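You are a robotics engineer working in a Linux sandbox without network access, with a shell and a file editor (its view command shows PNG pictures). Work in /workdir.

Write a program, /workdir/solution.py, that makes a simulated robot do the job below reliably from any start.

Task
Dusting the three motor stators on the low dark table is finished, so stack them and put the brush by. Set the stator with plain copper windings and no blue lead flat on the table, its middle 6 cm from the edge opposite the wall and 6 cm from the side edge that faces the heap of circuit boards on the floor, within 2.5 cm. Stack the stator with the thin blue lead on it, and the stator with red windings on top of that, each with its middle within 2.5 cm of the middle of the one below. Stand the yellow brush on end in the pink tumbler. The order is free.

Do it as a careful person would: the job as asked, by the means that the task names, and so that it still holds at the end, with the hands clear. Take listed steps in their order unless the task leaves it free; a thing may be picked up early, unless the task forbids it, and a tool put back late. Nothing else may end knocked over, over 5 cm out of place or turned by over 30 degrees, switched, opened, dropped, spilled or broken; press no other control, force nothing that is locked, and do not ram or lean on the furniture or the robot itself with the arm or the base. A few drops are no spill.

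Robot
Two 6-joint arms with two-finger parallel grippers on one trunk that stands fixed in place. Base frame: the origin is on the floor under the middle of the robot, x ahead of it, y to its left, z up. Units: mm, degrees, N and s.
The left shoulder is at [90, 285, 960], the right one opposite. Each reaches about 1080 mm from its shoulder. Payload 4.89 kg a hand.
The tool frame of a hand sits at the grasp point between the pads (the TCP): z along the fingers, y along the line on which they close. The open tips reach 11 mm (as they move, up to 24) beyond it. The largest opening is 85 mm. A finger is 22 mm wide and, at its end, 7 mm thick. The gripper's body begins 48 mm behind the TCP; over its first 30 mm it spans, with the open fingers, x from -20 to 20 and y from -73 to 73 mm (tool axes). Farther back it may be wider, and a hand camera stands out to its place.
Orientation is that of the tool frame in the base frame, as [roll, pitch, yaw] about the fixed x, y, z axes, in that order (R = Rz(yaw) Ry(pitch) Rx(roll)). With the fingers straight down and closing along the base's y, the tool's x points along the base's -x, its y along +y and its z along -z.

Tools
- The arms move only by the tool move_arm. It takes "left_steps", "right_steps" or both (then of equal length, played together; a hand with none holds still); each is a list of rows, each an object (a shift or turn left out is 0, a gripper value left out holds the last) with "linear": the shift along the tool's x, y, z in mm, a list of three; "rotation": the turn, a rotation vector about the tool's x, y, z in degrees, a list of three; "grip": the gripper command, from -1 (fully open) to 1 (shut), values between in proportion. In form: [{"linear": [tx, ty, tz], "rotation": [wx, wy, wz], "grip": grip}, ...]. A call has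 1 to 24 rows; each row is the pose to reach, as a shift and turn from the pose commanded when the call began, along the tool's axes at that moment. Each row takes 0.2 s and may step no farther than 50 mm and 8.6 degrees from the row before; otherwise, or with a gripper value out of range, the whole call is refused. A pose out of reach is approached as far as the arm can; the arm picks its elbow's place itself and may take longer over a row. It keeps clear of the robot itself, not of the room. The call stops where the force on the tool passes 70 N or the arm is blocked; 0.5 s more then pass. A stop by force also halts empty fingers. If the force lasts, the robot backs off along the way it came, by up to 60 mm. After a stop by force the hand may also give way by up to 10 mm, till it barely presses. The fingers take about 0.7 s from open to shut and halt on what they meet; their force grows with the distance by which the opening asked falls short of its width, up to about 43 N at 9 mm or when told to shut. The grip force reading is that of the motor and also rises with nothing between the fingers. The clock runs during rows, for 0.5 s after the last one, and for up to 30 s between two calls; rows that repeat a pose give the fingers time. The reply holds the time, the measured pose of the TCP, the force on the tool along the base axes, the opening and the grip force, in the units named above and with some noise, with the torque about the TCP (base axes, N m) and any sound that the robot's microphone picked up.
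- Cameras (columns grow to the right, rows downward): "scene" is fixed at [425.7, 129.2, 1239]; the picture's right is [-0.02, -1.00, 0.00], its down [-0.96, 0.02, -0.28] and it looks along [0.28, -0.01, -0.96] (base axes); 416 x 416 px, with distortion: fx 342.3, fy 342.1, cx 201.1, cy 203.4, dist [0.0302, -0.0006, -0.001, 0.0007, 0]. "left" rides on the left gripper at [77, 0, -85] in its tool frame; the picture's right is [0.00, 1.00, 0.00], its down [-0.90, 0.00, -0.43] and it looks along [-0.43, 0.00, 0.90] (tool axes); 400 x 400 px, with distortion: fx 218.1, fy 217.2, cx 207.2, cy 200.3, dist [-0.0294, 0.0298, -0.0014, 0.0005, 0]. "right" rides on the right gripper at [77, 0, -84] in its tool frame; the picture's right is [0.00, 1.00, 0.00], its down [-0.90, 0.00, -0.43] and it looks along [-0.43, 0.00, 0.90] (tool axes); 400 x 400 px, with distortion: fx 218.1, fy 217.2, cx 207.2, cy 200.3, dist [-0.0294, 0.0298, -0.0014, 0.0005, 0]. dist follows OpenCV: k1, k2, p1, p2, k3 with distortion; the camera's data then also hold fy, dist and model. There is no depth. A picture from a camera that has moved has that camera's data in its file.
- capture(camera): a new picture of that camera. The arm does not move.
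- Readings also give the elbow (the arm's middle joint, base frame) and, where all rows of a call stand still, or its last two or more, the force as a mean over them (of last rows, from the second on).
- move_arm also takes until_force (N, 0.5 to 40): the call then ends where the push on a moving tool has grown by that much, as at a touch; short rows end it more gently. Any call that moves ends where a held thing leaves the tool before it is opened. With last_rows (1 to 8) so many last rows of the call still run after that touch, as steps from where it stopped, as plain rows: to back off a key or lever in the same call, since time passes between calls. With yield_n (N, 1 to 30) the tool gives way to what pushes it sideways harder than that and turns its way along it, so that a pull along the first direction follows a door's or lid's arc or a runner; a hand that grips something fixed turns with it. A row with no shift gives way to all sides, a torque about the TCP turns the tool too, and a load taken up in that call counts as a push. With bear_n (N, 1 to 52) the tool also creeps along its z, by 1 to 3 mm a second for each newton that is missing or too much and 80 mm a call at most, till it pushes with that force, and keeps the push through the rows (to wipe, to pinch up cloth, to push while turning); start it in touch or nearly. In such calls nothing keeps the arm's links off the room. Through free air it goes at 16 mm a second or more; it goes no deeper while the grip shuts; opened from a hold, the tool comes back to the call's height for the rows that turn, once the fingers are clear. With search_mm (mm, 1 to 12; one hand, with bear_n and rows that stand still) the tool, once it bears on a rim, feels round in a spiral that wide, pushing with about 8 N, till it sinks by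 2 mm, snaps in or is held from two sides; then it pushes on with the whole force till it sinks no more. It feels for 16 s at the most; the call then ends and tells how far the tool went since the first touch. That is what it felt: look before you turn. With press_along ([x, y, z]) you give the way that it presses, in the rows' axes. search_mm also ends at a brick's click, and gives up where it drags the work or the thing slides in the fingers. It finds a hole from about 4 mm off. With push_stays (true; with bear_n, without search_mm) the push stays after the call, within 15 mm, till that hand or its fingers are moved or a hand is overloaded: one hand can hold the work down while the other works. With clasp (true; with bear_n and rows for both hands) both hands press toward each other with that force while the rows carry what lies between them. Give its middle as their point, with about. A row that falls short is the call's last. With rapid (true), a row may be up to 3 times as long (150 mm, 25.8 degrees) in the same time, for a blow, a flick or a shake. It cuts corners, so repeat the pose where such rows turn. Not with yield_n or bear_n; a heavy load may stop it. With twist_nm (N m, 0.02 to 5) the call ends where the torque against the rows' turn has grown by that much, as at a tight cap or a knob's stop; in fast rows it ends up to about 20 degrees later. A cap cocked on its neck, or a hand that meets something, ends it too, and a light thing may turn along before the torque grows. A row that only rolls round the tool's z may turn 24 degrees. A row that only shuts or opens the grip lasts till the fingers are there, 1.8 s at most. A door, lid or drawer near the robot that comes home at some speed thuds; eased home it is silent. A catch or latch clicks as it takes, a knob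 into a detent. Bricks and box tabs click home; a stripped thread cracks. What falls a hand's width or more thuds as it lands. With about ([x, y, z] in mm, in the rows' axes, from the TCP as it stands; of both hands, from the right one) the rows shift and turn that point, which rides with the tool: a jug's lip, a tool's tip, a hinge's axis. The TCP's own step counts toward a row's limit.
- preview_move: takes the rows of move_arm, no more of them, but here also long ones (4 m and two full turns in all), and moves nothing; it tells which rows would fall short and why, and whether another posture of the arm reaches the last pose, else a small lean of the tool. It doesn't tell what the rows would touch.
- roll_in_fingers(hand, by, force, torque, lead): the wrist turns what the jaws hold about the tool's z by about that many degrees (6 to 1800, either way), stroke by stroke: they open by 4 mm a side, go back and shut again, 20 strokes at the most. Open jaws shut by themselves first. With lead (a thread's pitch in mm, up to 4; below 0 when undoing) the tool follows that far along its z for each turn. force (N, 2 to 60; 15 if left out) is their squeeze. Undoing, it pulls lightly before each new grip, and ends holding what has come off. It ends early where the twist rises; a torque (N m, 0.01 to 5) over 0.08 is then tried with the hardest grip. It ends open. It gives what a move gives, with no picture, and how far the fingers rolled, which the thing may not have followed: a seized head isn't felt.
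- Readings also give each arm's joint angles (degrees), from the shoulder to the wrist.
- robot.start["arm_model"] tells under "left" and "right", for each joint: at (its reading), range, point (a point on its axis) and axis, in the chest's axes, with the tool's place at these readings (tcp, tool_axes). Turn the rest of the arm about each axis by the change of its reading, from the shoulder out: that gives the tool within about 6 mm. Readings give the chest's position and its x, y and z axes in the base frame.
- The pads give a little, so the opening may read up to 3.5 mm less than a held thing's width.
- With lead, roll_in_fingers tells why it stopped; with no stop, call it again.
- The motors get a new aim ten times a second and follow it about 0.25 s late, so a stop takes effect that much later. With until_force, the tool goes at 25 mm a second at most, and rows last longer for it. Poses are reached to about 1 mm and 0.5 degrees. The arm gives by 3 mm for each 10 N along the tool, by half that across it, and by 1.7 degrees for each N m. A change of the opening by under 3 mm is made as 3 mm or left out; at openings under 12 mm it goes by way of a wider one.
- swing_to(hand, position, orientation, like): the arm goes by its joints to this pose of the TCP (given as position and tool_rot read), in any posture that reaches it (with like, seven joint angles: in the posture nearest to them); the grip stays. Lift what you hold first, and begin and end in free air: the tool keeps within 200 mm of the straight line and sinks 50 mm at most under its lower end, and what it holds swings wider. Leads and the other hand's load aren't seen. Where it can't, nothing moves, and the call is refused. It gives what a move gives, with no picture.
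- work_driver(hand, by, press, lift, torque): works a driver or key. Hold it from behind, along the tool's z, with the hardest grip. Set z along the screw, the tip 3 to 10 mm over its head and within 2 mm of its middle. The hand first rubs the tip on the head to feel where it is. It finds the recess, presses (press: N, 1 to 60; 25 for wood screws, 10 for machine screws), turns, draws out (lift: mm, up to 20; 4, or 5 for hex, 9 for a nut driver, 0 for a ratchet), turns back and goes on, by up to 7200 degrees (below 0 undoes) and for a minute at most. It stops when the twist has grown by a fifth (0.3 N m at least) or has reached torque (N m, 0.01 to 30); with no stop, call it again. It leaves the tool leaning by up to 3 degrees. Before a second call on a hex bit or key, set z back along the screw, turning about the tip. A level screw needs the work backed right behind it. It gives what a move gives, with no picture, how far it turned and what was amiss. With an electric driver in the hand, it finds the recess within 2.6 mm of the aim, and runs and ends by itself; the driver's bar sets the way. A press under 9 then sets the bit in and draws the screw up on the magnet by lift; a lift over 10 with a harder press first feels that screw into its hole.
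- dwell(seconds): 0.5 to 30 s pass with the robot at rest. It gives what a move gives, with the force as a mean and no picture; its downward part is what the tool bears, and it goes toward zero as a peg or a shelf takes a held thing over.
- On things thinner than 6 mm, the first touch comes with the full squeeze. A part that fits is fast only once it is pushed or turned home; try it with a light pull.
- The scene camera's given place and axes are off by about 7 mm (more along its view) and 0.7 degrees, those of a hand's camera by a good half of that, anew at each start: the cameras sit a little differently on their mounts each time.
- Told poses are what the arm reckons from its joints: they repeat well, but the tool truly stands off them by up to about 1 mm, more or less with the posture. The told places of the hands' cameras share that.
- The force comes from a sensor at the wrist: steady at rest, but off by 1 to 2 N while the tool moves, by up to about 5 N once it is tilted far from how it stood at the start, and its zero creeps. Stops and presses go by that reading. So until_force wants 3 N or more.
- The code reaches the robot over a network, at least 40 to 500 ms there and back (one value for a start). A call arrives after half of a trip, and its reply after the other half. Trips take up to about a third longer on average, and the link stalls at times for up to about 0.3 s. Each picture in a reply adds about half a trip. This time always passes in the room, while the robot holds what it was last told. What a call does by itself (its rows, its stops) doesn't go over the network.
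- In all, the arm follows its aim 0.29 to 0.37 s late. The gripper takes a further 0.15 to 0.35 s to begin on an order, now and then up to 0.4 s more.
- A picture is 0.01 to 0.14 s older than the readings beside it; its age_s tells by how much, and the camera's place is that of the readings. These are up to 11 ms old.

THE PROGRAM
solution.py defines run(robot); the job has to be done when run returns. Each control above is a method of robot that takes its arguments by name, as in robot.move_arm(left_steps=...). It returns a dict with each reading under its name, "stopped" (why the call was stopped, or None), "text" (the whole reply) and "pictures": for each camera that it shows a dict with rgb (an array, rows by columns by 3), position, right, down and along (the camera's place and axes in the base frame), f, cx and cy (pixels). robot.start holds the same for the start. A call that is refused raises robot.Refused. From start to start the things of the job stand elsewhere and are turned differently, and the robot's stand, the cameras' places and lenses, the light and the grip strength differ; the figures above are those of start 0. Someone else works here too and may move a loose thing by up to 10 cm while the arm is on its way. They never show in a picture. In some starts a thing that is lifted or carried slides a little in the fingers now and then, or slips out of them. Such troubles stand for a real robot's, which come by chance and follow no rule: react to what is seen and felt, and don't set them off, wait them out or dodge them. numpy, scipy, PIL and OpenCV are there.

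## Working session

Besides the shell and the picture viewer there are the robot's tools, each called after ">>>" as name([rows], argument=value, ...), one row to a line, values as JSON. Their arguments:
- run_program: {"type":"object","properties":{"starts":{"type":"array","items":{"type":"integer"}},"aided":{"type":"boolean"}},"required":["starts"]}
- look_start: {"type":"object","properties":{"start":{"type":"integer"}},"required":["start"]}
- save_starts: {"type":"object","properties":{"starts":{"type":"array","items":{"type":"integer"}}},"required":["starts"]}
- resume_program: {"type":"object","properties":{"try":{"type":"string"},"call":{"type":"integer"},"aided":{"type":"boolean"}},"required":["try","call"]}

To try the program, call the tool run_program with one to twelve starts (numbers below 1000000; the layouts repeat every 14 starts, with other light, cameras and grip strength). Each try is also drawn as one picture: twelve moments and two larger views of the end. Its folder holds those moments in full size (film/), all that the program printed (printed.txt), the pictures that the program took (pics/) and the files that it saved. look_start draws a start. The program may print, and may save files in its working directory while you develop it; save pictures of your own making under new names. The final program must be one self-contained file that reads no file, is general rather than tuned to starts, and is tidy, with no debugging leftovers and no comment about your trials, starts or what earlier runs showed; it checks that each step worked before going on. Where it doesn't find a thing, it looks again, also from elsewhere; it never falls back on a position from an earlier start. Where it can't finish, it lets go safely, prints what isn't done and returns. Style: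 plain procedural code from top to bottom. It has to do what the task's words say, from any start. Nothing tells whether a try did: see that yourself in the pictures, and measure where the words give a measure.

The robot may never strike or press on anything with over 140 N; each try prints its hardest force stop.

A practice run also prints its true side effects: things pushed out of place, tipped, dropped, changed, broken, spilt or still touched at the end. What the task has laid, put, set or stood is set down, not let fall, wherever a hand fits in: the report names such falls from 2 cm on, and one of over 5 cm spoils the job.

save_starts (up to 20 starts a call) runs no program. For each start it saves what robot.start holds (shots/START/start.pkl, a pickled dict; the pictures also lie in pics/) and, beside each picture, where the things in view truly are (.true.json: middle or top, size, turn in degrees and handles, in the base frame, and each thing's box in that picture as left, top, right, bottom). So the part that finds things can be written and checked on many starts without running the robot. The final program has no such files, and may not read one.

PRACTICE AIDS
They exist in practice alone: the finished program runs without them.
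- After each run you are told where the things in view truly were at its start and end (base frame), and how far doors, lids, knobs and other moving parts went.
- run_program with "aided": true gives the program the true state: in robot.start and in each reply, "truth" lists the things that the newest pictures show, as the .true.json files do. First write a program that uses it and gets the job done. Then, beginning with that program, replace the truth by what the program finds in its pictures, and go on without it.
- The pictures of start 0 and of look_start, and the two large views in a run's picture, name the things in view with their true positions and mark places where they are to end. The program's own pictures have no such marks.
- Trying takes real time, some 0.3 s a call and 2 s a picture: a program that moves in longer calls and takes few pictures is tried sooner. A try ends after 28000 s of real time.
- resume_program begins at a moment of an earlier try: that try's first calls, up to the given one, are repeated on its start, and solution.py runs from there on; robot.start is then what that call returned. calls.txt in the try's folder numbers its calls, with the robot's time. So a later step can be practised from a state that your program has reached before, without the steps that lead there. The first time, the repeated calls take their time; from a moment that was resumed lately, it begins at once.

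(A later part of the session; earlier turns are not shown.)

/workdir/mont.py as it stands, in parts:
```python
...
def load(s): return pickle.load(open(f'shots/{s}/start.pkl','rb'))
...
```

View /workdir/v/m0.png

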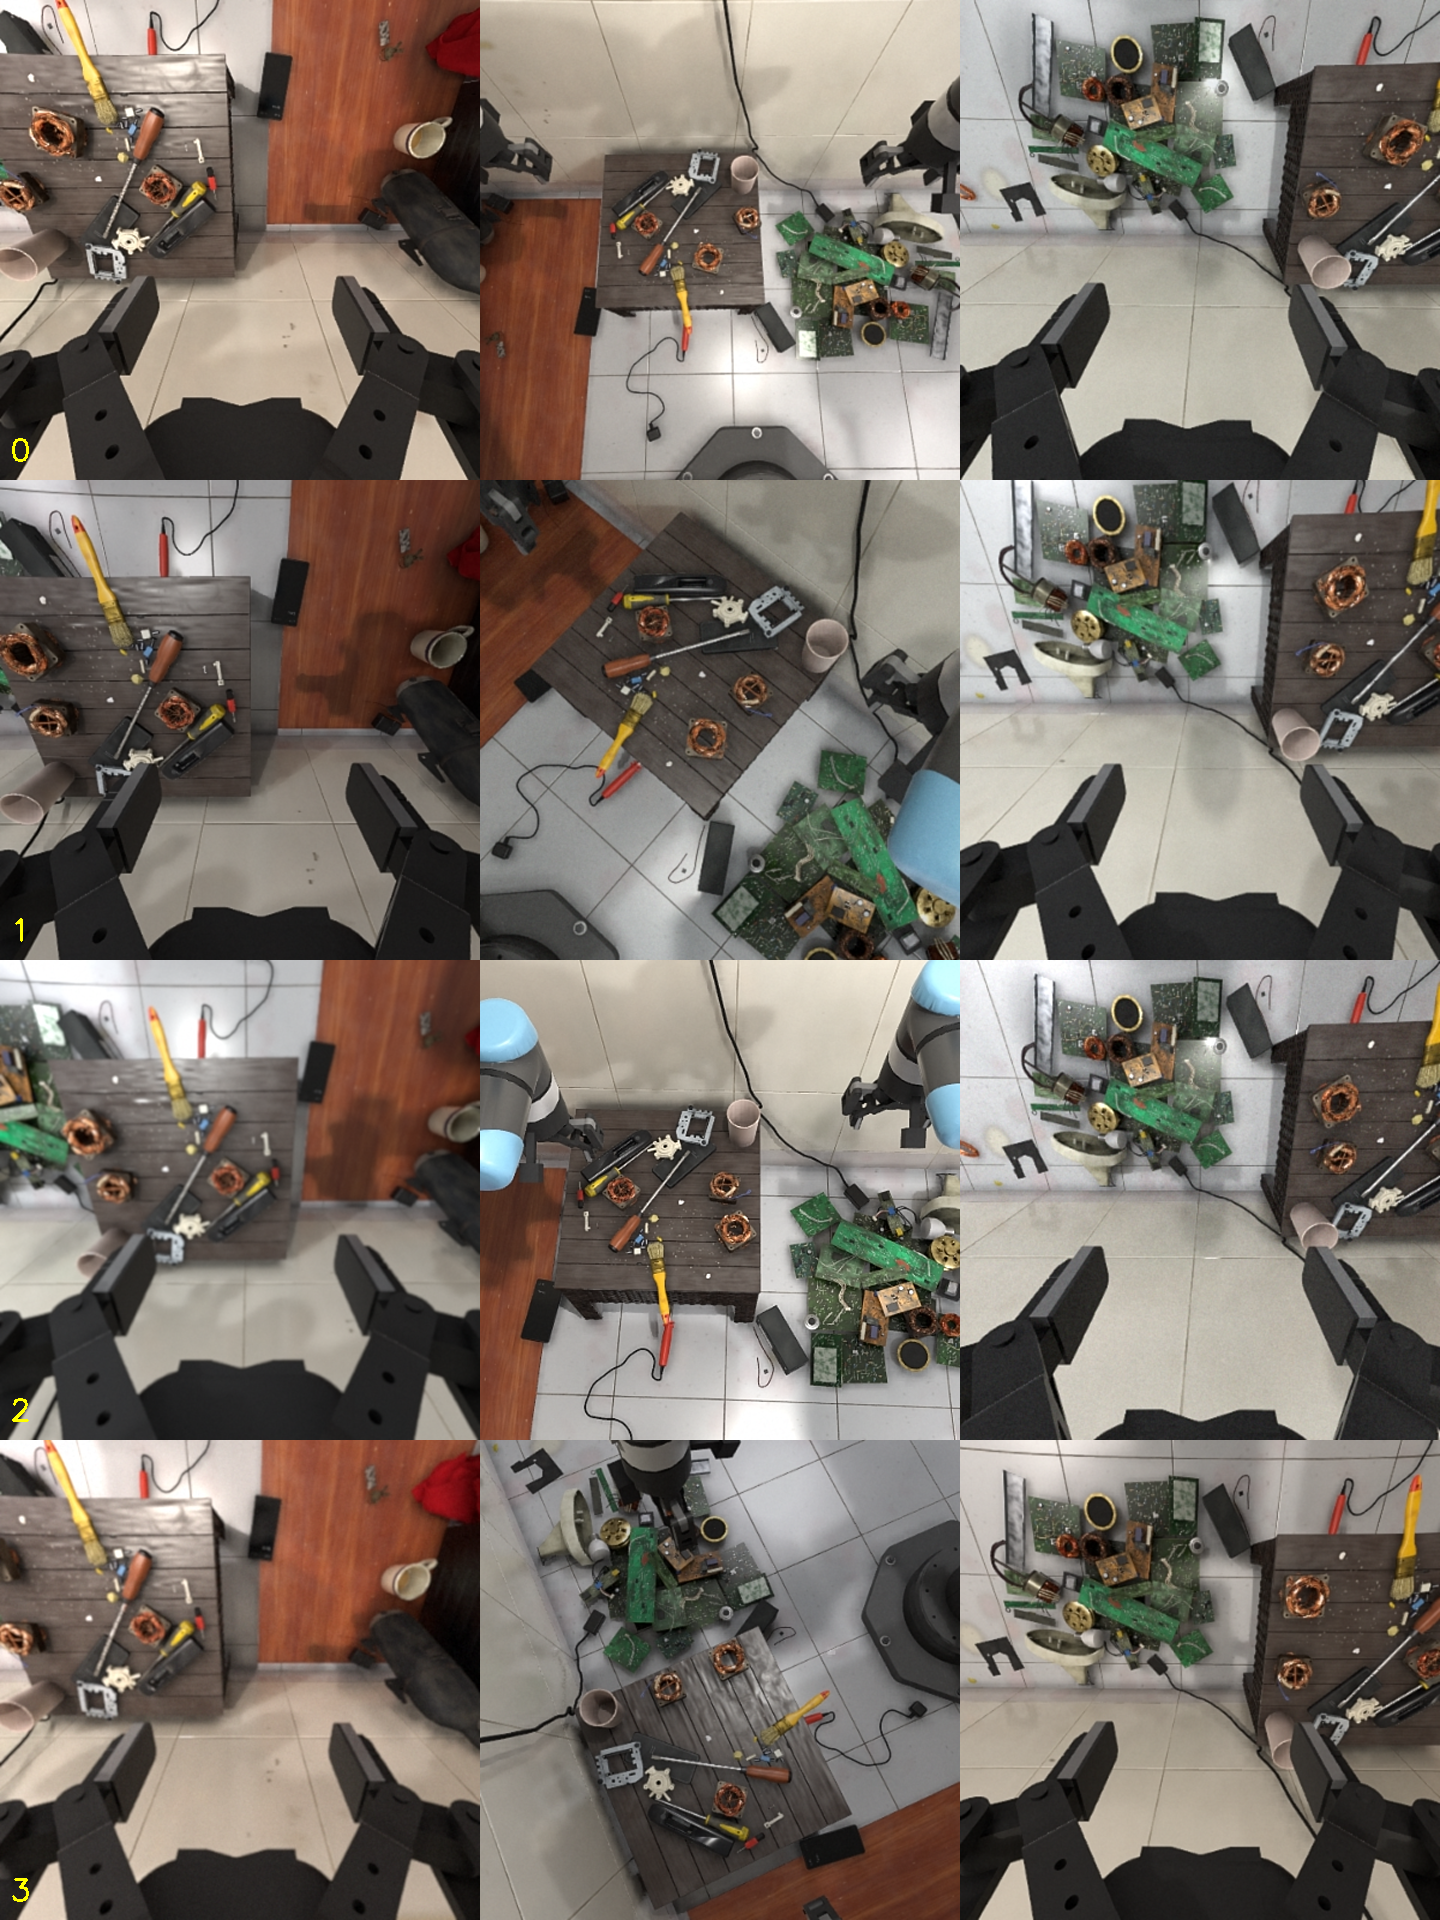

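View /workdir/v/m1.png

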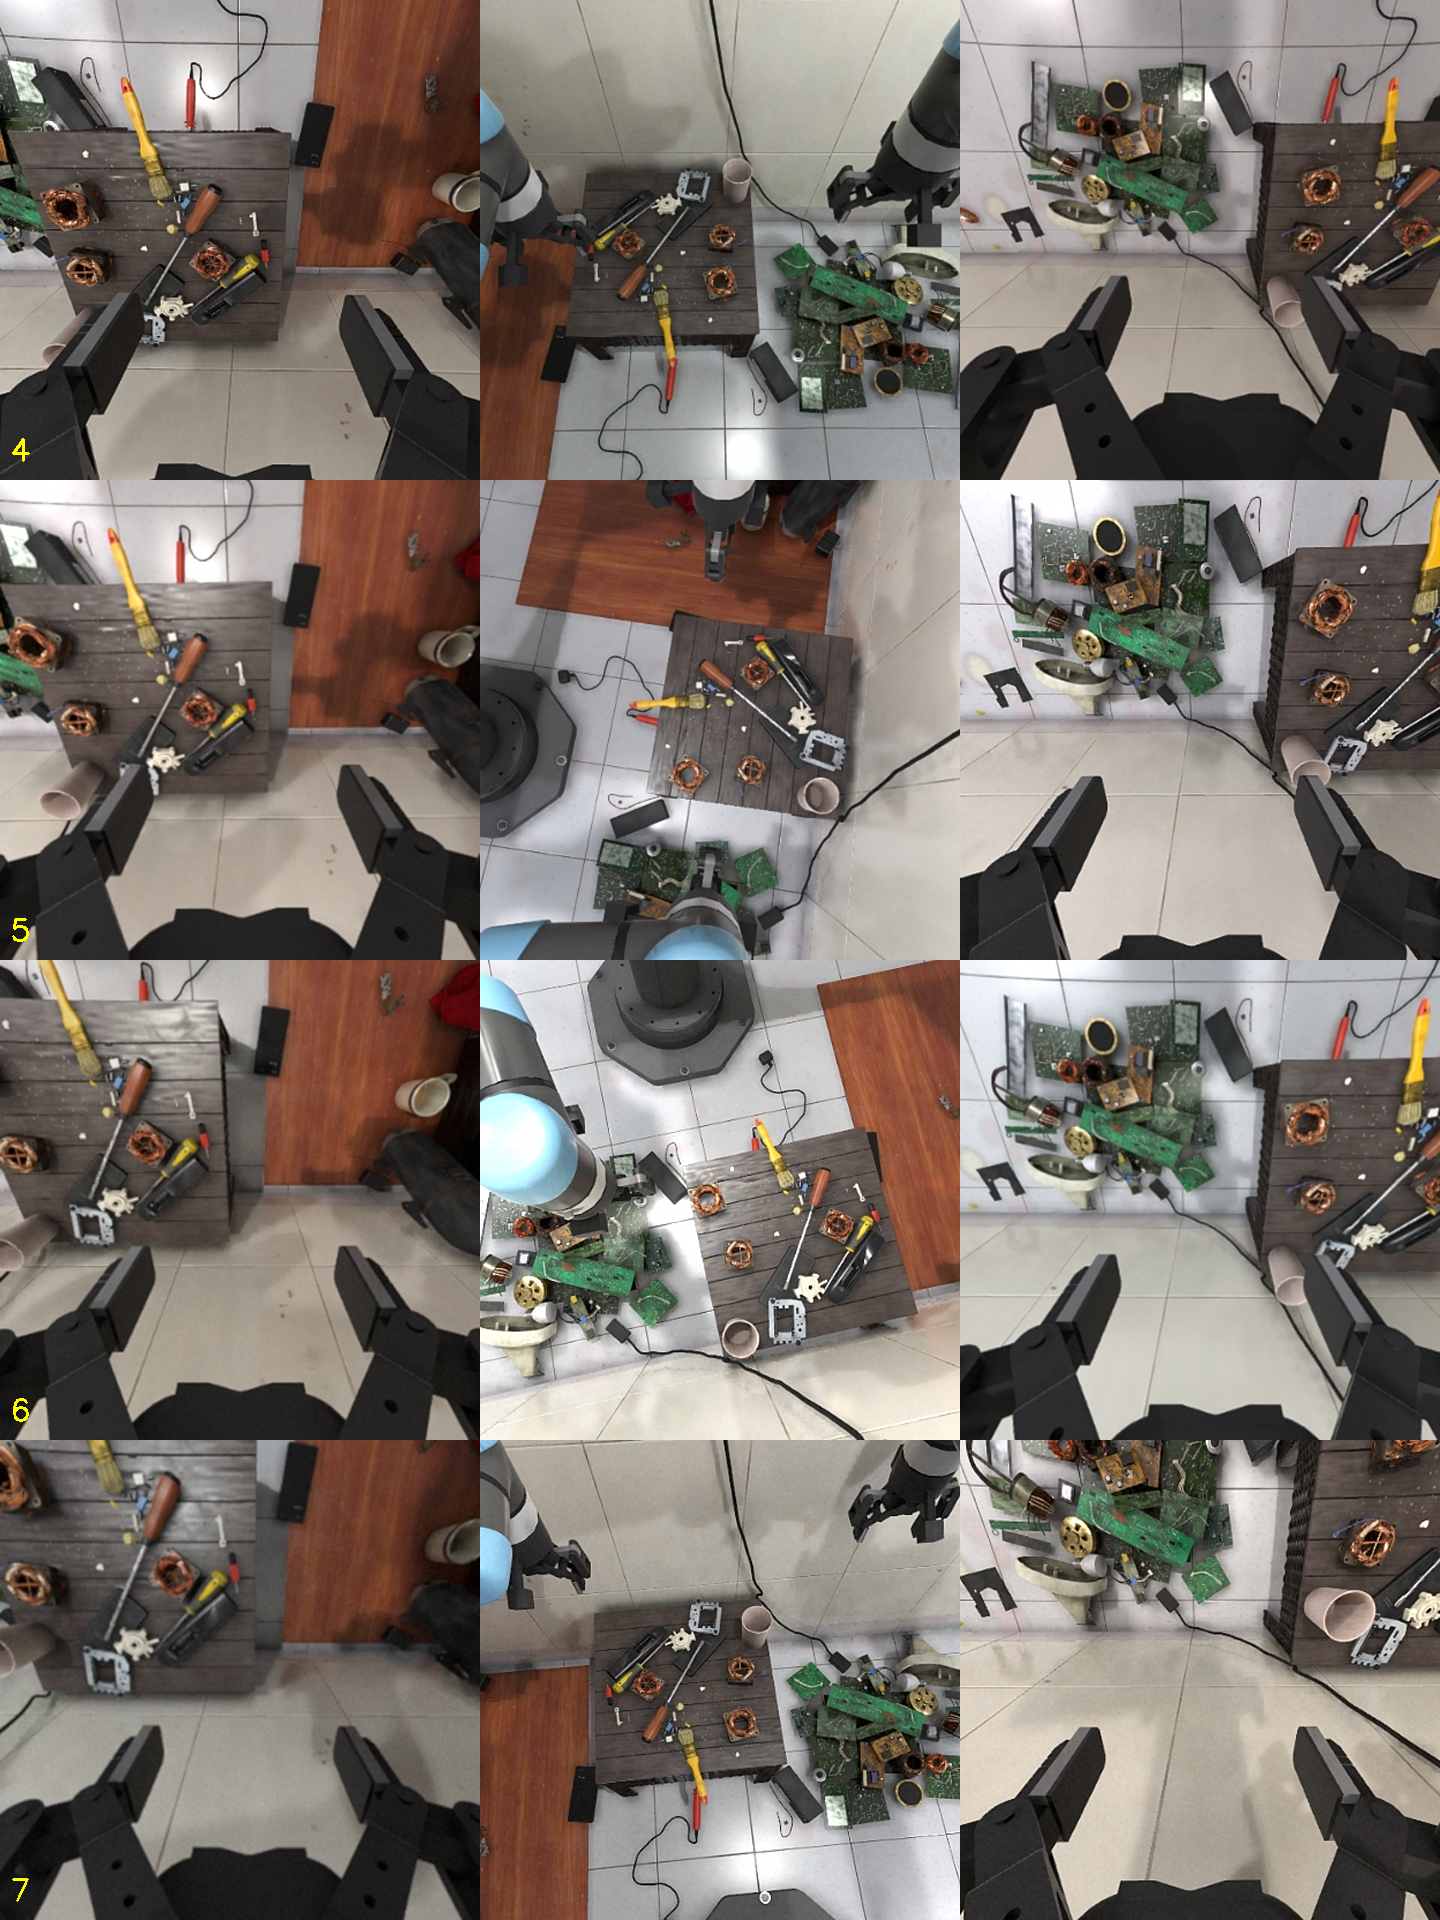

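```bash
cd /workdir; python3 -c "
from mont import *
import json
for s in range(14):
    st=load(s)
    for c in ('left','right'):
        p=st['pictures'][c]
        print(s,c,p['f'],p['fy'],p['cx'],p['cy'],p['dist'],p['model'], np.round(p['position']-st[c+'_position'],1),p['along'])
    p=st['pictures']['scene']; print('   ',p['f'],p['fy'],p['cx'],p['cy'],p['dist'],p['model'])
th={}
for s in range(14):
  for c in ('scene','left','right'):
    T=json.load(open(f'shots/{s}/pics/000_{c}.true.json'))['things']
    tb=[t for t in json.load(open(f'shots/{s}/pics/000_scene.true.json'))['things'] if t['name']=='low table'][0]['centre']
    for t in T:
        if 'size' in t: th.setdefault(t['name'],set()).add((t['centre'][0]-tb[0],t['centre'][1]-tb[1],t['centre'][2],tuple(t['size']),t['yaw']))
for n,v in th.items(): print(n,v if len(v)<5 else len(v))
"
```

```text
0 left 218.1 217.2 207.2 200.3 [-0.0294  0.0298 -0.0014  0.0005  0.    ] radial [-78.   -0.6  84.2] [ 4.310e-01 -2.000e-04 -9.024e-01]
0 right 218.1 217.2 207.2 200.3 [-0.0294  0.0298 -0.0014  0.0005  0.    ] radial [-76.7   1.1  83.7] [ 4.301e-01 -5.000e-04 -9.028e-01]
    342.3 342.1 201.1 203.4 [ 0.0302 -0.0006 -0.001   0.0007  0.    ] radial
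1 left 218.1 217.2 207.2 200.3 [-0.0294  0.0298 -0.0014  0.0005  0.    ] radial [-77.8  -0.6  84. ] [ 4.305e-01  2.000e-04 -9.026e-01]
1 right 218.1 217.2 207.2 200.3 [-0.0294  0.0298 -0.0014  0.0005  0.    ] radial [-76.8   0.6  83.6] [ 4.303e-01  5.000e-04 -9.027e-01]
    482.7 482.4 201.1 203.4 [ 0.0302 -0.0006 -0.001   0.0007  0.    ] radial
2 left 218.1 217.2 207.2 200.3 [-0.0294  0.0298 -0.0014  0.0005  0.    ] radial [-78.5   1.2  83.7] [ 4.282e-01  7.000e-04 -9.037e-01]
2 right 218.1 217.2 207.2 200.3 [-0.0294  0.0298 -0.0014  0.0005  0.    ] radial [-75.9   0.4  83.5] [ 4.301e-01  5.000e-04 -9.028e-01]
    567.0 566.7 201.1 203.4 [ 0.0302 -0.0006 -0.001   0.0007  0.    ] radial
3 left 218.1 217.2 207.2 200.3 [-0.0294  0.0298 -0.0014  0.0005  0.    ] radial [-76.4   1.5  84. ] [ 4.303e-01  1.000e-04 -9.026e-01]
3 right 218.1 217.2 207.2 200.3 [-0.0294  0.0298 -0.0014  0.0005  0.    ] radial [-76.1  -0.6  83.2] [ 4.307e-01 -4.000e-04 -9.024e-01]
    434.1 433.8 201.1 203.4 [ 0.0302 -0.0006 -0.001   0.0007  0.    ] radial
4 left 218.1 217.2 207.2 200.3 [-0.0294  0.0298 -0.0014  0.0005  0.    ] radial [-77.1   1.3  84. ] [ 0.4329 -0.0018 -0.9015]
4 right 218.1 217.2 207.2 200.3 [-0.0294  0.0298 -0.0014  0.0005  0.    ] radial [-76.4  -0.1  83.8] [ 4.313e-01  1.000e-04 -9.022e-01]
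    380.9 380.6 201.1 203.4 [ 0.0302 -0.0006 -0.001   0.0007  0.    ] radial
5 left 218.1 217.2 207.2 200.3 [-0.0294  0.0298 -0.0014  0.0005  0.    ] radial [-78.2   0.4  83.9] [ 0.4316 -0.0032 -0.902 ]
5 right 218.1 217.2 207.2 200.3 [-0.0294  0.0298 -0.0014  0.0005  0.    ] radial [-76.2   0.4  83.5] [ 0.4308 -0.0028 -0.9024]
    398.8 398.5 201.1 203.4 [ 0.0302 -0.0006 -0.001   0.0007  0.    ] radial
6 left 218.1 217.2 207.2 200.3 [-0.0294  0.0298 -0.0014  0.0005  0.    ] radial [-75.5   0.5  84. ] [ 0.4307  0.0011 -0.9025]
6 right 218.1 217.2 207.2 200.3 [-0.0294  0.0298 -0.0014  0.0005  0.    ] radial [-77.5  -0.8  83.6] [ 0.432   0.0017 -0.9019]
    404.7 404.5 201.1 203.4 [ 0.0302 -0.0006 -0.001   0.0007  0.    ] radial
7 left 218.1 217.2 207.2 200.3 [-0.0294  0.0298 -0.0014  0.0005  0.    ] radial [-75.3  -0.5  81.8] [ 0.4305 -0.0012 -0.9026]
7 right 218.1 217.2 207.2 200.3 [-0.0294  0.0298 -0.0014  0.0005  0.    ] radial [-77.4   0.2  83.8] [ 0.431  -0.0014 -0.9024]
    391.7 391.5 201.1 203.4 [ 0.0302 -0.0006 -0.001   0.0007  0.    ] radial
8 left 218.1 217.2 207.2 200.3 [-0.0294  0.0298 -0.0014  0.0005  0.    ] radial [-78.1  -0.8  83.8] [ 0.4307 -0.0011 -0.9025]
8 right 218.1 217.2 207.2 200.3 [-0.0294  0.0298 -0.0014  0.0005  0.    ] radial [-76.6   0.6  83.7] [ 4.289e-01 -6.000e-04 -9.034e-01]
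    401.9 401.7 201.1 203.4 [ 0.0302 -0.0006 -0.001   0.0007  0.    ] radial
9 left 218.1 217.2 207.2 200.3 [-0.0294  0.0298 -0.0014  0.0005  0.    ] radial [-75.7   0.9  83.6] [ 4.320e-01 -4.000e-04 -9.019e-01]
9 right 218.1 217.2 207.2 200.3 [-0.0294  0.0298 -0.0014  0.0005  0.    ] radial [-76.7  -0.8  83.7] [ 4.302e-01 -5.000e-04 -9.027e-01]
    355.1 354.9 201.1 203.4 [ 0.0302 -0.0006 -0.001   0.0007  0.    ] radial
10 left 218.1 217.2 207.2 200.3 [-0.0294  0.0298 -0.0014  0.0005  0.    ] radial [-75.4  -0.1  84. ] [ 4.308e-01 -1.000e-04 -9.024e-01]
10 right 218.1 217.2 207.2 200.3 [-0.0294  0.0298 -0.0014  0.0005  0.    ] radial [-77.3  -0.1  83.8] [ 0.4302 -0.001  -0.9027]
    361.8 361.6 201.1 203.4 [ 0.0302 -0.0006 -0.001   0.0007  0.    ] radial
11 left 218.1 217.2 207.2 200.3 [-0.0294  0.0298 -0.0014  0.0005  0.    ] radial [-78.2  -0.9  83.7] [ 0.4295 -0.0014 -0.903 ]
11 right 218.1 217.2 207.2 200.3 [-0.0294  0.0298 -0.0014  0.0005  0.    ] radial [-76.6   0.8  83.3] [ 4.301e-01 -4.000e-04 -9.027e-01]
    359.7 359.4 201.1 203.4 [ 0.0302 -0.0006 -0.001   0.0007  0.    ] radial
12 left 218.1 217.2 207.2 200.3 [-0.0294  0.0298 -0.0014  0.0005  0.    ] radial [-76.7   1.3  83.8] [ 4.313e-01  3.000e-04 -9.022e-01]
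12 right 218.1 217.2 207.2 200.3 [-0.0294  0.0298 -0.0014  0.0005  0.    ] radial [-76.3  -0.6  83.9] [ 4.305e-01 -8.000e-04 -9.026e-01]
    375.9 375.6 201.1 203.4 [ 0.0302 -0.0006 -0.001   0.0007  0.    ] radial
13 left 218.1 217.2 207.2 200.3 [-0.0294  0.0298 -0.0014  0.0005  0.    ] radial [-77.9   1.2  83.7] [ 0.4285 -0.002  -0.9035]
13 right 218.1 217.2 207.2 200.3 [-0.0294  0.0298 -0.0014  0.0005  0.    ] radial [-76.    0.3  83.6] [ 0.4283 -0.0013 -0.9036]
    424.5 424.2 201.1 203.4 [ 0.0302 -0.0006 -0.001   0.0007  0.    ] radial
copper stator 13
low table {(0.0, 0.0, 150.0, (400.0, 400.0, 300.0), -90.0)}
stator with a blue lead 5
red stator {(-7.0, 81.0, 319.0, (56.0, 56.0, 38.0), -128.0), (-6.0, 81.0, 319.0, (56.0, 56.0, 38.0), -128.0)}
yellow brush {(-188.0, -7.0, 305.0, (161.0, 31.0, 10.0), 12.0), (-187.0, -7.0, 305.0, (161.0, 31.0, 10.0), 12.0)}
pink tumbler 7
small red screwdriver {(-8.0, 168.0, 306.0, (60.0, 13.0, 11.0), 8.0), (-7.0, 168.0, 306.0, (60.0, 13.0, 11.0), 8.0)}
plastic lever {(-63.0, 149.0, 303.0, (40.0, 12.0, 7.0), 7.0), (-64.0, 148.0, 303.0, (40.0, 12.0, 7.0), 7.0)}
yellow screwdriver {(56.0, 88.0, 309.0, (183.0, 25.0, 25.0), -45.0), (57.0, 88.0, 309.0, (183.0, 25.0, 25.0), -45.0)}
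brown screwdriver {(-15.0, 21.0, 313.0, (264.0, 28.0, 26.0), -32.0), (-16.0, 21.0, 313.0, (264.0, 28.0, 26.0), -32.0)}
remote control {(83.0, 100.0, 311.0, (165.0, 38.0, 22.0), -49.0), (82.0, 100.0, 311.0, (165.0, 38.0, 22.0), -49.0)}
small dark blue capacitor {(-84.0, 37.0, 305.0, (11.0, 6.0, 6.0), -20.0), (-83.0, 37.0, 305.0, (11.0, 6.0, 6.0), -20.0), (-107.0, 33.0, 303.0, (11.0, 6.0, 6.0), -15.0)}
pale blue box capacitor {(-99.0, 41.0, 302.0, (17.0, 9.0, 5.0), -38.0), (-98.0, 41.0, 302.0, (17.0, 9.0, 5.0), -38.0)}
white capacitor {(-124.0, 42.0, 303.0, (13.0, 12.0, 6.0), -82.0), (-123.0, 42.0, 303.0, (13.0, 12.0, 6.0), -82.0)}
ceramic resistor {(-74.0, 28.0, 302.0, (21.0, 5.0, 4.0), 2.0), (-75.0, 28.0, 302.0, (21.0, 5.0, 4.0), 2.0)}
small black capacitor {(-105.0, 25.0, 303.0, (10.0, 6.0, 6.0), 7.0), (-127.0, 57.0, 303.0, (9.0, 5.0, 5.0), -80.0)}
beige plastic scrap {(-54.0, 16.0, 304.0, (18.0, 17.0, 8.0), -70.0)}
white plastic scrap {(-170.0, -99.0, 301.0, (9.0, 9.0, 3.0), -80.0)}
pump cover {(101.0, 3.0, 311.0, (70.0, 59.0, 12.0), -75.0)}
```

```bash
cd /workdir; cat > solution.py <<'E'
import numpy as np, pickle
from scipy.spatial.transform import Rotation as Rot
LOG=[]
def pose(r,h): return np.array(r[h+'_position'],float), Rot.from_euler('xyz',r[h+'_tool_rot'],degrees=True).as_matrix()
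def rows(r,h,p,R,grip=None,step=45,turn=8):
    p0,R0=pose(r,h)
    d=R0.T@(np.array(p,float)-p0); w=np.degrees(Rot.from_matrix(R0.T@R).as_rotvec())
    n=int(max(1,np.ceil(np.linalg.norm(d)/step),np.ceil(np.linalg.norm(w)/turn)))
    out=[dict(linear=list(d*k/n),rotation=list(w*k/n)) for k in range(1,n+1)]
    if grip is not None:
        for o in out:o['grip']=grip
    return out
def ori(yaw=0,pitch=0):
    return Rot.from_euler('z',yaw,degrees=True).as_matrix()@Rot.from_euler('y',-pitch,degrees=True).as_matrix()@np.diag([-1.,1,-1])
def run(robot):
    r=robot.start
    T={t['name']:t for t in r['truth']} if isinstance(r['truth'],list) else r['truth']
    print(type(r['truth']), str(r['truth'])[:500])
    def go(h,p,R):
        nonlocal r
        rs=rows(r,h,p,R)
        pv=robot.preview_move(**{h+'_steps':rs})
        print('PV',pv)
        r=robot.move_arm(**{h+'_steps':rs})
        print(h,p,r['text'],list(r['pictures']))
        LOG.append(r)
    c=np.array(T['copper stator']['centre']); b=np.array(T['stator with a blue lead']['centre']); rd=np.array(T['red stator']['centre']); br=np.array(T['yellow brush']['centre']); tu=np.array(T['pink tumbler']['centre'])
    go('right',[c[0],c[1],520],ori())
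    go('right',[c[0],c[1],400],ori())
    go('right',[c[0]+40,c[1],420],ori(0,-25))
    go('right',[c[0]-30,c[1],390],ori(0,30))
    go('right',[b[0],b[1],420],ori())
    go('right',[b[0]-10,b[1],380],ori(0,30))
    go('right',[tu[0]-40,tu[1],470],ori(0,30))
    go('right',[br[0],br[1],400],ori(0,0))
    go('right',[600,-250,650],ori(0,0))
    go('left',[rd[0],rd[1],520],ori())
    go('left',[rd[0],rd[1],380],ori())
    go('left',[rd[0]-20,rd[1],380],ori(0,30))
    go('left',[br[0]-20,br[1],380],ori(0,30))
    go('left',[br[0]+40,br[1],450],ori(0,-25))
    go('left',[900,0,450],ori(0,0))
    pickle.dump(LOG,open('log.pkl','wb'))
E
```

```text
(no output)
```

>>> run_program(starts=[0], aided=true)

```text
start 0: the program ran to its end; ended at 32 s after 30 calls; force stops 0; side effects: none; picture: runs/002_start0/film.png
truly, at the start (base frame, mm): copper stator middle [639.0, 125.0, 326.0], turned -107.0 degrees; low table middle [732.0, 190.0, 150.0], turned -90.0 degrees; stator with a blue lead middle [723.0, 21.0, 324.0], turned -156.0 degrees; red stator middle [725.0, 271.0, 319.0], turned -128.0 degrees; yellow brush middle [544.0, 183.0, 305.0], turned 12.0 degrees; pink tumbler middle [838.0, 34.0, 349.0], turned 87.0 degrees; small red screwdriver middle [724.0, 358.0, 306.0], turned 8.0 degrees; plastic lever middle [668.0, 338.0, 303.0], turned 7.0 degrees; yellow screwdriver middle [788.0, 278.0, 309.0], turned -45.0 degrees; brown screwdriver middle [716.0, 211.0, 313.0], turned -32.0 degrees; remote control middle [814.0, 290.0, 311.0], turned -49.0 degrees; adapter cord middle [928.0, -16.0, 391.0]; small dark blue capacitor middle [648.0, 227.0, 305.0], turned -20.0 degrees; pale blue box capacitor middle [633.0, 231.0, 302.0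], turned -38.0 degrees; white capacitor middle [608.0, 232.0, 303.0], turned -82.0 degrees; ceramic resistor middle [657.0, 218.0, 302.0], turned 2.0 degrees
truly, at the end (base frame, mm): copper stator middle [639.0, 125.0, 326.0], turned -107.0 degrees; low table middle [732.0, 190.0, 150.0], turned -90.0 degrees; stator with a blue lead middle [723.0, 21.0, 324.0], turned -156.0 degrees; red stator middle [725.0, 271.0, 319.0], turned -128.0 degrees; yellow brush middle [544.0, 183.0, 305.0], turned 12.0 degrees; pink tumbler middle [838.0, 34.0, 349.0], turned 87.0 degrees; adapter cord middle [928.0, -16.0, 391.0]; drive frame middle [890.0, 132.0, 312.0], turned -101.0 degrees; dead phone middle [811.0, 150.0, 304.0], turned -44.0 degrees; pump cover middle [834.0, 193.0, 311.0], turned -75.0 degrees; beige plastic scrap middle [678.0, 206.0, 304.0], turned -70.0 degrees; remote control middle [814.0, 290.0, 311.0], turned -49.0 degrees; ceramic resistor middle [657.0, 218.0, 302.0], turned 2.0 degrees; brown screwdriver middle [716.0, 211.0, 313.0], turned -32.0 degrees; white plastic scrap middle [562.0, 91.0, 301.0], turned -80.0 degrees; pale blue box capacitor middle [633.0, 231.0, 302.0], turned -38.0 degrees
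0, 64.0, 98.0], 'yaw': 87.0, 'tilt': 0, 'foot_top_z': [300.0, 398.0]}, {'name': 'small black capacitor', 'centre': [627.0, 215.0, 303.0], 'size': [10.0, 6.0, 6.0], 'yaw': 7.0, 'tilt': 0, 'foot_top_z': [300.0, 306.0]}, {'name': 'white capacitor', 'centre': [608.0, 232.0, 303.0], 'size': [13.0, 12.0, 6.0], 'yaw': -82.0, 'tilt': 0, 'foot_top_z': [300.0, 306.0]}, {'name': 'small dark blue capacitor', 'centre': [625.0, 223.0, 303.0], 'size': [11.0, 6.0, 6.0], 'yaw': -15.0, 'tilt': 0, 'foot_top_z': [300.0, 306.0]}, {'name': 'pale blue box capacitor', 'centre': [633.0, 231.0, 302.0], 'size': [17.0, 9.0, 5.0], 'yaw': -38.0, 'tilt': 0, 'foot_top_z': [300.0, 305.0]}, {'name': 'small dark blue capacitor', 'centre': [648.0, 227.0, 305.0], 'size': [11.0, 6.0, 6.0], 'yaw': -20.0, 'tilt': 29, 'foot_top_z': [300.0, 310.0]}, {'name': 'brown screwdriver', 'centre': [716.0, 211.0, 313.0], 'size': [264.0, 28.0, 26.0], 'yaw': -32.0, 'tilt': 0, 'foot_top_z': [299.0, 326.0]}, {'name': 'ceramic resistor', 'centre': [657.0, 218.0, 302.0], 'size': [21.0, 5.0, 4.0], 'yaw': 2.0, 'tilt': 0, 'foot_top_z': [300.0, 304.0]}, {'name': 'beige plastic scrap', 'centre': [678.0, 206.0, 304.0], 'size': [18.0, 17.0, 8.0], 'yaw': -70.0, 'tilt': 0, 'foot_top_z': [300.0, 308.0]}, {'name': 'white plastic scrap', 'centre': [562.0, 91.0, 301.0], 'size': [9.0, 9.0, 3.0], 'yaw': -80.0, 'tilt': 0, 'foot_top_z': [300.0, 303.0]}, {'name': 'plastic lever', 'centre': [668.0, 338.0, 303.0], 'size': [40.0, 12.0, 7.0], 'yaw': 7.0, 'tilt': 0, 'foot_top_z': [300.0, 307.0]}], 'pictures': {}}
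left [900, 0, 450] t: 32.2
left_position: [834.5, 36.7, 449.2]
left_tool_rot: [179.7, -5.1, 179.7]
left_contact_force: [-0.3, 0.0, 0.2]
left_ft_torque: [0.01, -0.04, 0.01]
left_finger_gap: 85.3
left_finger_force: 0.1
left_joint angles: [17.1, 108.0, 0.0, 1.4, 104.4, 88.8, 16.7]
left_elbow: [444.1, 295.0, 829.1]
left hand out of reach, approached as far as the arm can: row 8 (row 8: joint 3 at its end (1 is at the shoulder); short by 34.0 mm and 2.0 degrees)
right_position: [599.8, -251.5, 648.6]
right_tool_rot: [179.8, 0.0, 179.8]
right_contact_force: [-0.3, -0.8, -0.5]
right_ft_torque: [0.11, -0.03, 0.01]
right_finger_gap: 85.3
right_finger_force: 0.0
right_joint angles: [3.6, 46.0, 0.0, 112.5, 158.4, 89.8, 3.8]
right_elbow: [364.8, -393.9, 1255.1]
left joints allow a turn about the tool's z of: [190.0, -150.0]
chest position: [-0.1, 0.0, 960.0]
chest axes: [[1.0, 0.0, 0.0001], [0.0, 1.0, 0.0001], [-0.0001, -0.0001, 1.0]] []
```

```bash
cd /workdir; ls -R runs/002_start0 | head -60; cat runs/002_start0/calls.txt | cut -c1-200; cut -c1-420 runs/002_start0/printed.txt | head -80
```

```text
runs/002_start0:
calls.txt
film
film.png
log.pkl
pics
printed.txt
solution.py

runs/002_start0/film:
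00_0s.png
01_6s.png
02_6s.png
03_11s.png
04_11s.png
05_17s.png
06_17s.png
07_22s.png
08_22s.png
09_27s.png
10_27s.png
11_32s.png

runs/002_start0/pics:
000_left.json
000_left.png
000_right.json
000_right.png
000_scene.json
000_scene.png
1 0.1 s preview_move
2 3.3 s move_arm
3 3.4 s preview_move
4 5.6 s move_arm
5 5.8 s preview_move
6 7.3 s move_arm
7 7.5 s preview_move
8 9.5 s move_arm
9 9.7 s preview_move
10 11.2 s move_arm
11 11.4 s preview_move
12 12.9 s move_arm
13 13.1 s preview_move
14 14.4 s move_arm
15 14.6 s preview_move
16 16.7 s move_arm
17 16.9 s preview_move
18 20.0 s move_arm
19 20.2 s preview_move
20 22.1 s move_arm
21 22.2 s preview_move
22 23.8 s move_arm
23 23.9 s preview_move
24 25.5 s move_arm
25 25.6 s preview_move
26 27.4 s move_arm
27 27.5 s preview_move
28 29.7 s move_arm
29 29.8 s preview_move
30 32.2 s move_arm
<class 'list'> [{'name': 'copper stator', 'centre': [639.0, 125.0, 326.0], 'size': [67.0, 63.0, 52.0], 'yaw': -107.0, 'tilt': 0, 'foot_top_z': [300.0, 351.0]}, {'name': 'low table', 'centre': [732.0, 190.0, 150.0], 'size': [400.0, 400.0, 300.0], 'yaw': -90.0, 'tilt': 0, 'foot_top_z': [0.0, 300.0]}, {'name': 'stator with a blue lead', 'centre': [723.0, 21.0, 324.0], 'size': [81.0, 57.0, 48.0], 'yaw': -156.0, 'tilt': 0
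PV {'stopped': None, 'text': 'every row is in reach', 'every row is in reach': '', 'truth': [{'name': 'copper stator', 'centre': [639.0, 125.0, 326.0], 'size': [67.0, 63.0, 52.0], 'yaw': -107.0, 'tilt': 0, 'foot_top_z': [300.0, 351.0]}, {'name': 'low table', 'centre': [732.0, 190.0, 150.0], 'size': [400.0, 400.0, 300.0], 'yaw': -90.0, 'tilt': 0, 'foot_top_z': [0.0, 300.0]}, {'name': 'stator with a blue lead', 'centre
right [np.float64(639.0), np.float64(125.0), 520] t: 3.3
left_position: [689.1, 422.5, 678.3]
left_tool_rot: [-180.0, 0.0, 180.0]
left_contact_force: [-0.3, 0.4, -0.2]
left_ft_torque: [-0.06, -0.04, 0.0]
left_finger_gap: 85.3
left_finger_force: 0.1
left_joint angles: [-12.5, 46.3, 0.0, 101.7, 148.1, 90.0, -12.6]
left_elbow: [362.0, 480.0, 1253.0]
right_position: [639.9, 124.8, 520.0]
right_tool_rot: [-179.9, -0.1, 180.0]
right_contact_force: [-0.1, -0.9, -0.5]
right_ft_torque: [0.13, -0.01, 0.0]
right_finger_gap: 85.3
right_finger_force: 0.0
right_joint angles: [33.5, 78.1, 0.0, 58.6, 136.6, 90.0, 33.5]
right_elbow: [403.0, -183.9, 1048.0]
right joints allow a turn about the tool's z of: [140.0, -200.0]
chest position: [0.0, 0.1, 960.0]
chest axes: [[1.0, 0.0, 0.0], [0.0, 1.0, 0.0], [0.0, 0.0, 1.0]] []
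PV {'stopped': None, 'text': 'every row is in reach', 'every row is in reach': '', 'truth': [{'name': 'copper stator', 'centre': [639.0, 125.0, 326.0], 'size': [67.0, 63.0, 52.0], 'yaw': -107.0, 'tilt': 0, 'foot_top_z': [300.0, 351.0]}, {'name': 'low table', 'centre': [732.0, 190.0, 150.0], 'size': [400.0, 400.0, 300.0], 'yaw': -90.0, 'tilt': 0, 'foot_top_z': [0.0, 300.0]}, {'name': 'stator with a blue lead', 'centre
right [np.float64(639.0), np.float64(125.0), 400] t: 5.6
left_position: [689.1, 422.5, 678.4]
left_tool_rot: [-180.0, 0.0, 180.0]
left_contact_force: [0.0, 0.0, -0.1]
left_ft_torque: [-0.02, 0.01, 0.0]
left_finger_gap: 85.3
left_finger_force: 0.2
left_joint angles: [-12.5, 46.3, 0.0, 101.7, 148.1, 90.0, -12.6]
left_elbow: [362.0, 480.0, 1253.0]
right_position: [638.5, 125.7, 400.1]
right_tool_rot: [-179.9, -0.1, 180.0]
right_contact_force: [0.3, 0.3, -0.5]
right_ft_torque: [-0.04, 0.04, 0.0]
right_finger_gap: 85.3
right_finger_force: 0.0
right_joint angles: [33.6, 93.3, 0.0, 45.1, 138.3, 90.0, 33.6]
right_elbow: [408.9, -178.8, 936.1]
right joints allow a turn about the tool's z of: [140.0, -200.0]
chest position: [0.0, 0.1, 960.0]
chest axes: [[1.0, 0.0, 0.0], [0.0, 1.0, 0.0], [0.0, 0.0, 1.0]] []
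PV {'stopped': None, 'text': 'right hand would fall short: row 4 (row 4: joint 3 at its end (1 is at the shoulder); short by 13.0 mm and 7.0 degrees; no clear posture reaches the last pose from here; it does with the tool turned by [19.0, -21.0, -9.0] degrees about the base axes)', 'right hand would fall short': 'row 4 (row 4: joint 3 at its end (1 is at the shoulder); short by 13.0 mm and 7.0 degrees; no clear postu
right [np.float64(679.0), np.float64(125.0), 420] t: 7.3
left_position: [689.1, 422.4, 678.4]
left_tool_rot: [-180.0, 0.0, 180.0]
left_contact_force: [-0.1, 0.0, -0.1]
left_ft_torque: [0.0, -0.01, 0.01]
left_finger_gap: 85.3
left_finger_force: 0.1
left_joint angles: [-12.5, 46.3, 0.0, 101.7, 148.1, 90.0, -12.6]
left_elbow: [362.0, 480.0, 1253.0]
right_position: [666.5, 124.2, 414.8]
right_tool_rot: [179.9, -17.6, -179.9]
right_contact_force: [1.0, -1.0, -1.2]
right_ft_torque: [0.11, 0.18, -0.04]
right_finger_gap: 85.3
right_finger_force: 0.1
right_joint angles: [29.8, 108.4, 0.0, 4.7, 97.8, 81.3, 28.6]
right_elbow: [406.1, -213.1, 826.1]
right hand out of reach, approached as far as the arm can: row 4 (row 4: joint 3 at its end (1 is at the shoulder); short by 13.0 mm and 7.0 degrees)
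right joints allow a turn about the tool's z of: [140.0, -200.0]
chest position: [0.0, 0.1, 960.0]
chest axes: [[1.0, -0.0001, 0.0], [0.0001, 1.0, 0.0], [0.0, 0.0, 1.0]] []
PV {'stopped': None, 'text': 'every row is in reach', 'every row is in reach': '', 'truth': [{'name': 'copper stator', 'centre': [639.0, 125.0, 326.0], 'size': [67.0, 63.0, 52.0], 'yaw': -107.0, 'tilt': 0, 'foot_top_z': [300.0, 351.0]}, {'name': 'low table', 'centre': [732.0, 190.0, 150.0], 'size': [400.0, 400.0, 300.0], 'yaw': -90.0, 'tilt': 0, 'foot_top_z': [0.0, 300.0]}, {'name': 'stator with a blue lead', 'centre
right [np.float64(609.0), np.float64(125.0), 390] t: 9.5
left_position: [689.0, 422.5, 678.4]
left_tool_rot: [-180.0, 0.0, 180.0]
left_contact_force: [-0.2, 0.3, 0.0]
left_ft_torque: [-0.04, -0.02, 0.01]
left_finger_gap: 85.3
left_finger_force: 0.1
left_joint angles: [-12.5, 46.3, 0.0, 101.7, 148.1, 90.0, -12.6]
left_elbow: [362.0, 480.0, 1253.0]
right_position: [609.3, 125.3, 391.1]
right_tool_rot: [179.9, 29.8, 180.0]
right_contact_force: [0.7, 0.6, 0.3]
right_ft_torque: [-0.06, 0.12, -0.01]
right_finger_gap: 85.3
```

View /workdir/runs/002_start0/film.png

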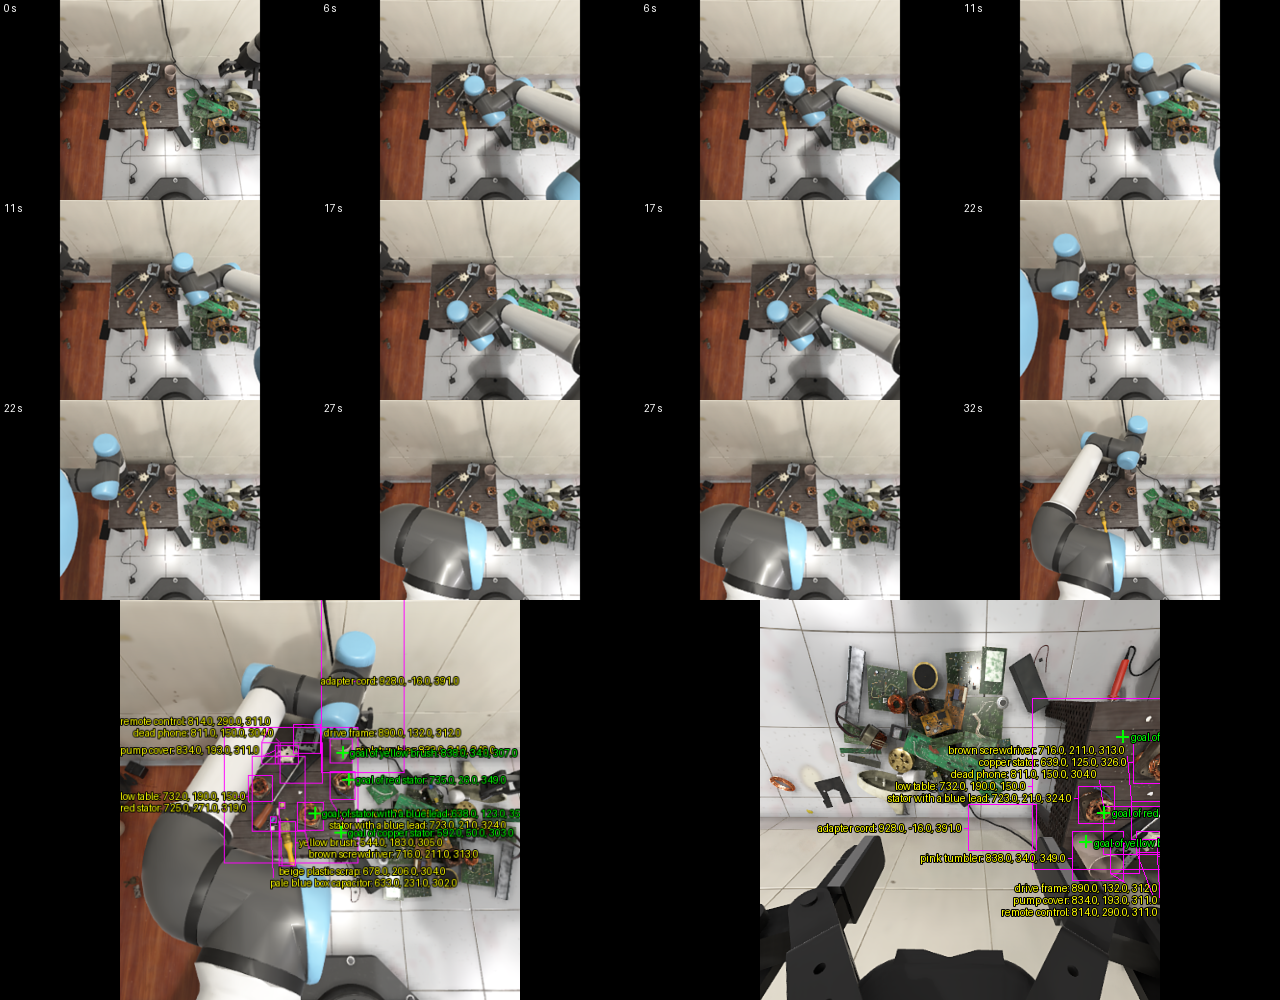

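```bash
cd /workdir; python3 - <<'E'
s=open('solution.py').read()
s=s.replace("""        pv=robot.preview_move(**{h+'_steps':rs})
        print('PV',pv)
""","").replace("""        print(h,p,r['text'],list(r['pictures']))
        LOG.append(r)""","""        c_=robot.capture(camera=h)
        if not LOG: print(c_['text'], list(c_))
        LOG.append(c_)""").replace("    print(type(r['truth']), str(r['truth'])[:500])\n","").replace("    go('left',[900,0,450],ori(0,0))\n","")
open('solution.py','w').write(s)
E
```

```text
(no output)
```

>>> run_program(starts=[0], aided=true)

```text
start 0: the program ran to its end; ended at 29 s after 28 calls; force stops 0; side effects: none; picture: runs/003_start0/film.png
truly, at the start (base frame, mm): copper stator middle [639.0, 125.0, 326.0], turned -107.0 degrees; low table middle [732.0, 190.0, 150.0], turned -90.0 degrees; stator with a blue lead middle [723.0, 21.0, 324.0], turned -156.0 degrees; red stator middle [725.0, 271.0, 319.0], turned -128.0 degrees; yellow brush middle [544.0, 183.0, 305.0], turned 12.0 degrees; pink tumbler middle [838.0, 34.0, 349.0], turned 87.0 degrees; small red screwdriver middle [724.0, 358.0, 306.0], turned 8.0 degrees; plastic lever middle [668.0, 338.0, 303.0], turned 7.0 degrees; yellow screwdriver middle [788.0, 278.0, 309.0], turned -45.0 degrees; brown screwdriver middle [716.0, 211.0, 313.0], turned -32.0 degrees; remote control middle [814.0, 290.0, 311.0], turned -49.0 degrees; adapter cord middle [928.0, -16.0, 391.0]; small dark blue capacitor middle [648.0, 227.0, 305.0], turned -20.0 degrees; pale blue box capacitor middle [633.0, 231.0, 302.0], turned -38.0 degrees; white capacitor middle [608.0, 232.0, 303.0], turned -82.0 degrees; ceramic resistor middle [657.0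, 218.0, 302.0], turned 2.0 degrees
truly, at the end (base frame, mm): copper stator middle [639.0, 125.0, 326.0], turned -107.0 degrees; low table middle [732.0, 190.0, 150.0], turned -90.0 degrees; stator with a blue lead middle [723.0, 21.0, 324.0], turned -156.0 degrees; red stator middle [725.0, 271.0, 319.0], turned -128.0 degrees; yellow brush middle [544.0, 183.0, 305.0], turned 12.0 degrees; pink tumbler middle [838.0, 34.0, 349.0], turned 87.0 degrees; black plastic scrap middle [583.0, 227.0, 301.0], turned -80.0 degrees; small dark blue capacitor middle [626.0, 208.0, 302.0], turned -41.0 degrees; small black capacitor middle [616.0, 222.0, 302.0], turned -89.0 degrees; small black capacitor middle [627.0, 215.0, 303.0], turned 7.0 degrees; white capacitor middle [608.0, 232.0, 303.0], turned -82.0 degrees; yellow plastic scrap middle [635.0, 191.0, 301.0], turned -130.0 degrees; small dark blue capacitor middle [625.0, 223.0, 303.0], turned -15.0 degrees; small black capacitor middle [615.0, 243.0, 305.0], turned 60.0 degrees; small black capacitor middle [623.0, 239.0, 305.0], turned -16.0 degrees; small black capacitor middle [605.0, 247.0, 303.0], turned -80.0 degrees
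taken ['stopped', 'text', 'taken', 'truth', 'pictures']
```

```bash
cd /workdir; cat > show.py <<'E'
import sys,glob,cv2,numpy as np,os
def sheet(files,out,cols=3,size=600):
    ims=[]
    for f in files:
        im=cv2.resize(cv2.imread(f),(size,size),interpolation=cv2.INTER_CUBIC); cv2.putText(im,os.path.basename(f)[:-4],(5,size-8),0,0.6,(0,255,255),2); ims.append(im)
    while len(ims)%cols: ims.append(np.zeros_like(ims[0]))
    cv2.imwrite(out,np.vstack([np.hstack(ims[i:i+cols]) for i in range(0,len(ims),cols)]))
if __name__=='__main__':
    fs=sorted(glob.glob(sys.argv[1]+'/pics/*.png'))
    a,b=int(sys.argv[2]),int(sys.argv[3])
    sheet(fs[a:b],'v/s.png',int(sys.argv[4]) if len(sys.argv)>4 else 3,int(sys.argv[5]) if len(sys.argv)>5 else 600)
    print(len(fs))
E
python3 show.py runs/003_start0 3 9 3 660; cp v/s.png v/s1.png; python3 show.py runs/003_start0 9 18 3 600
```

```text
17
17
```

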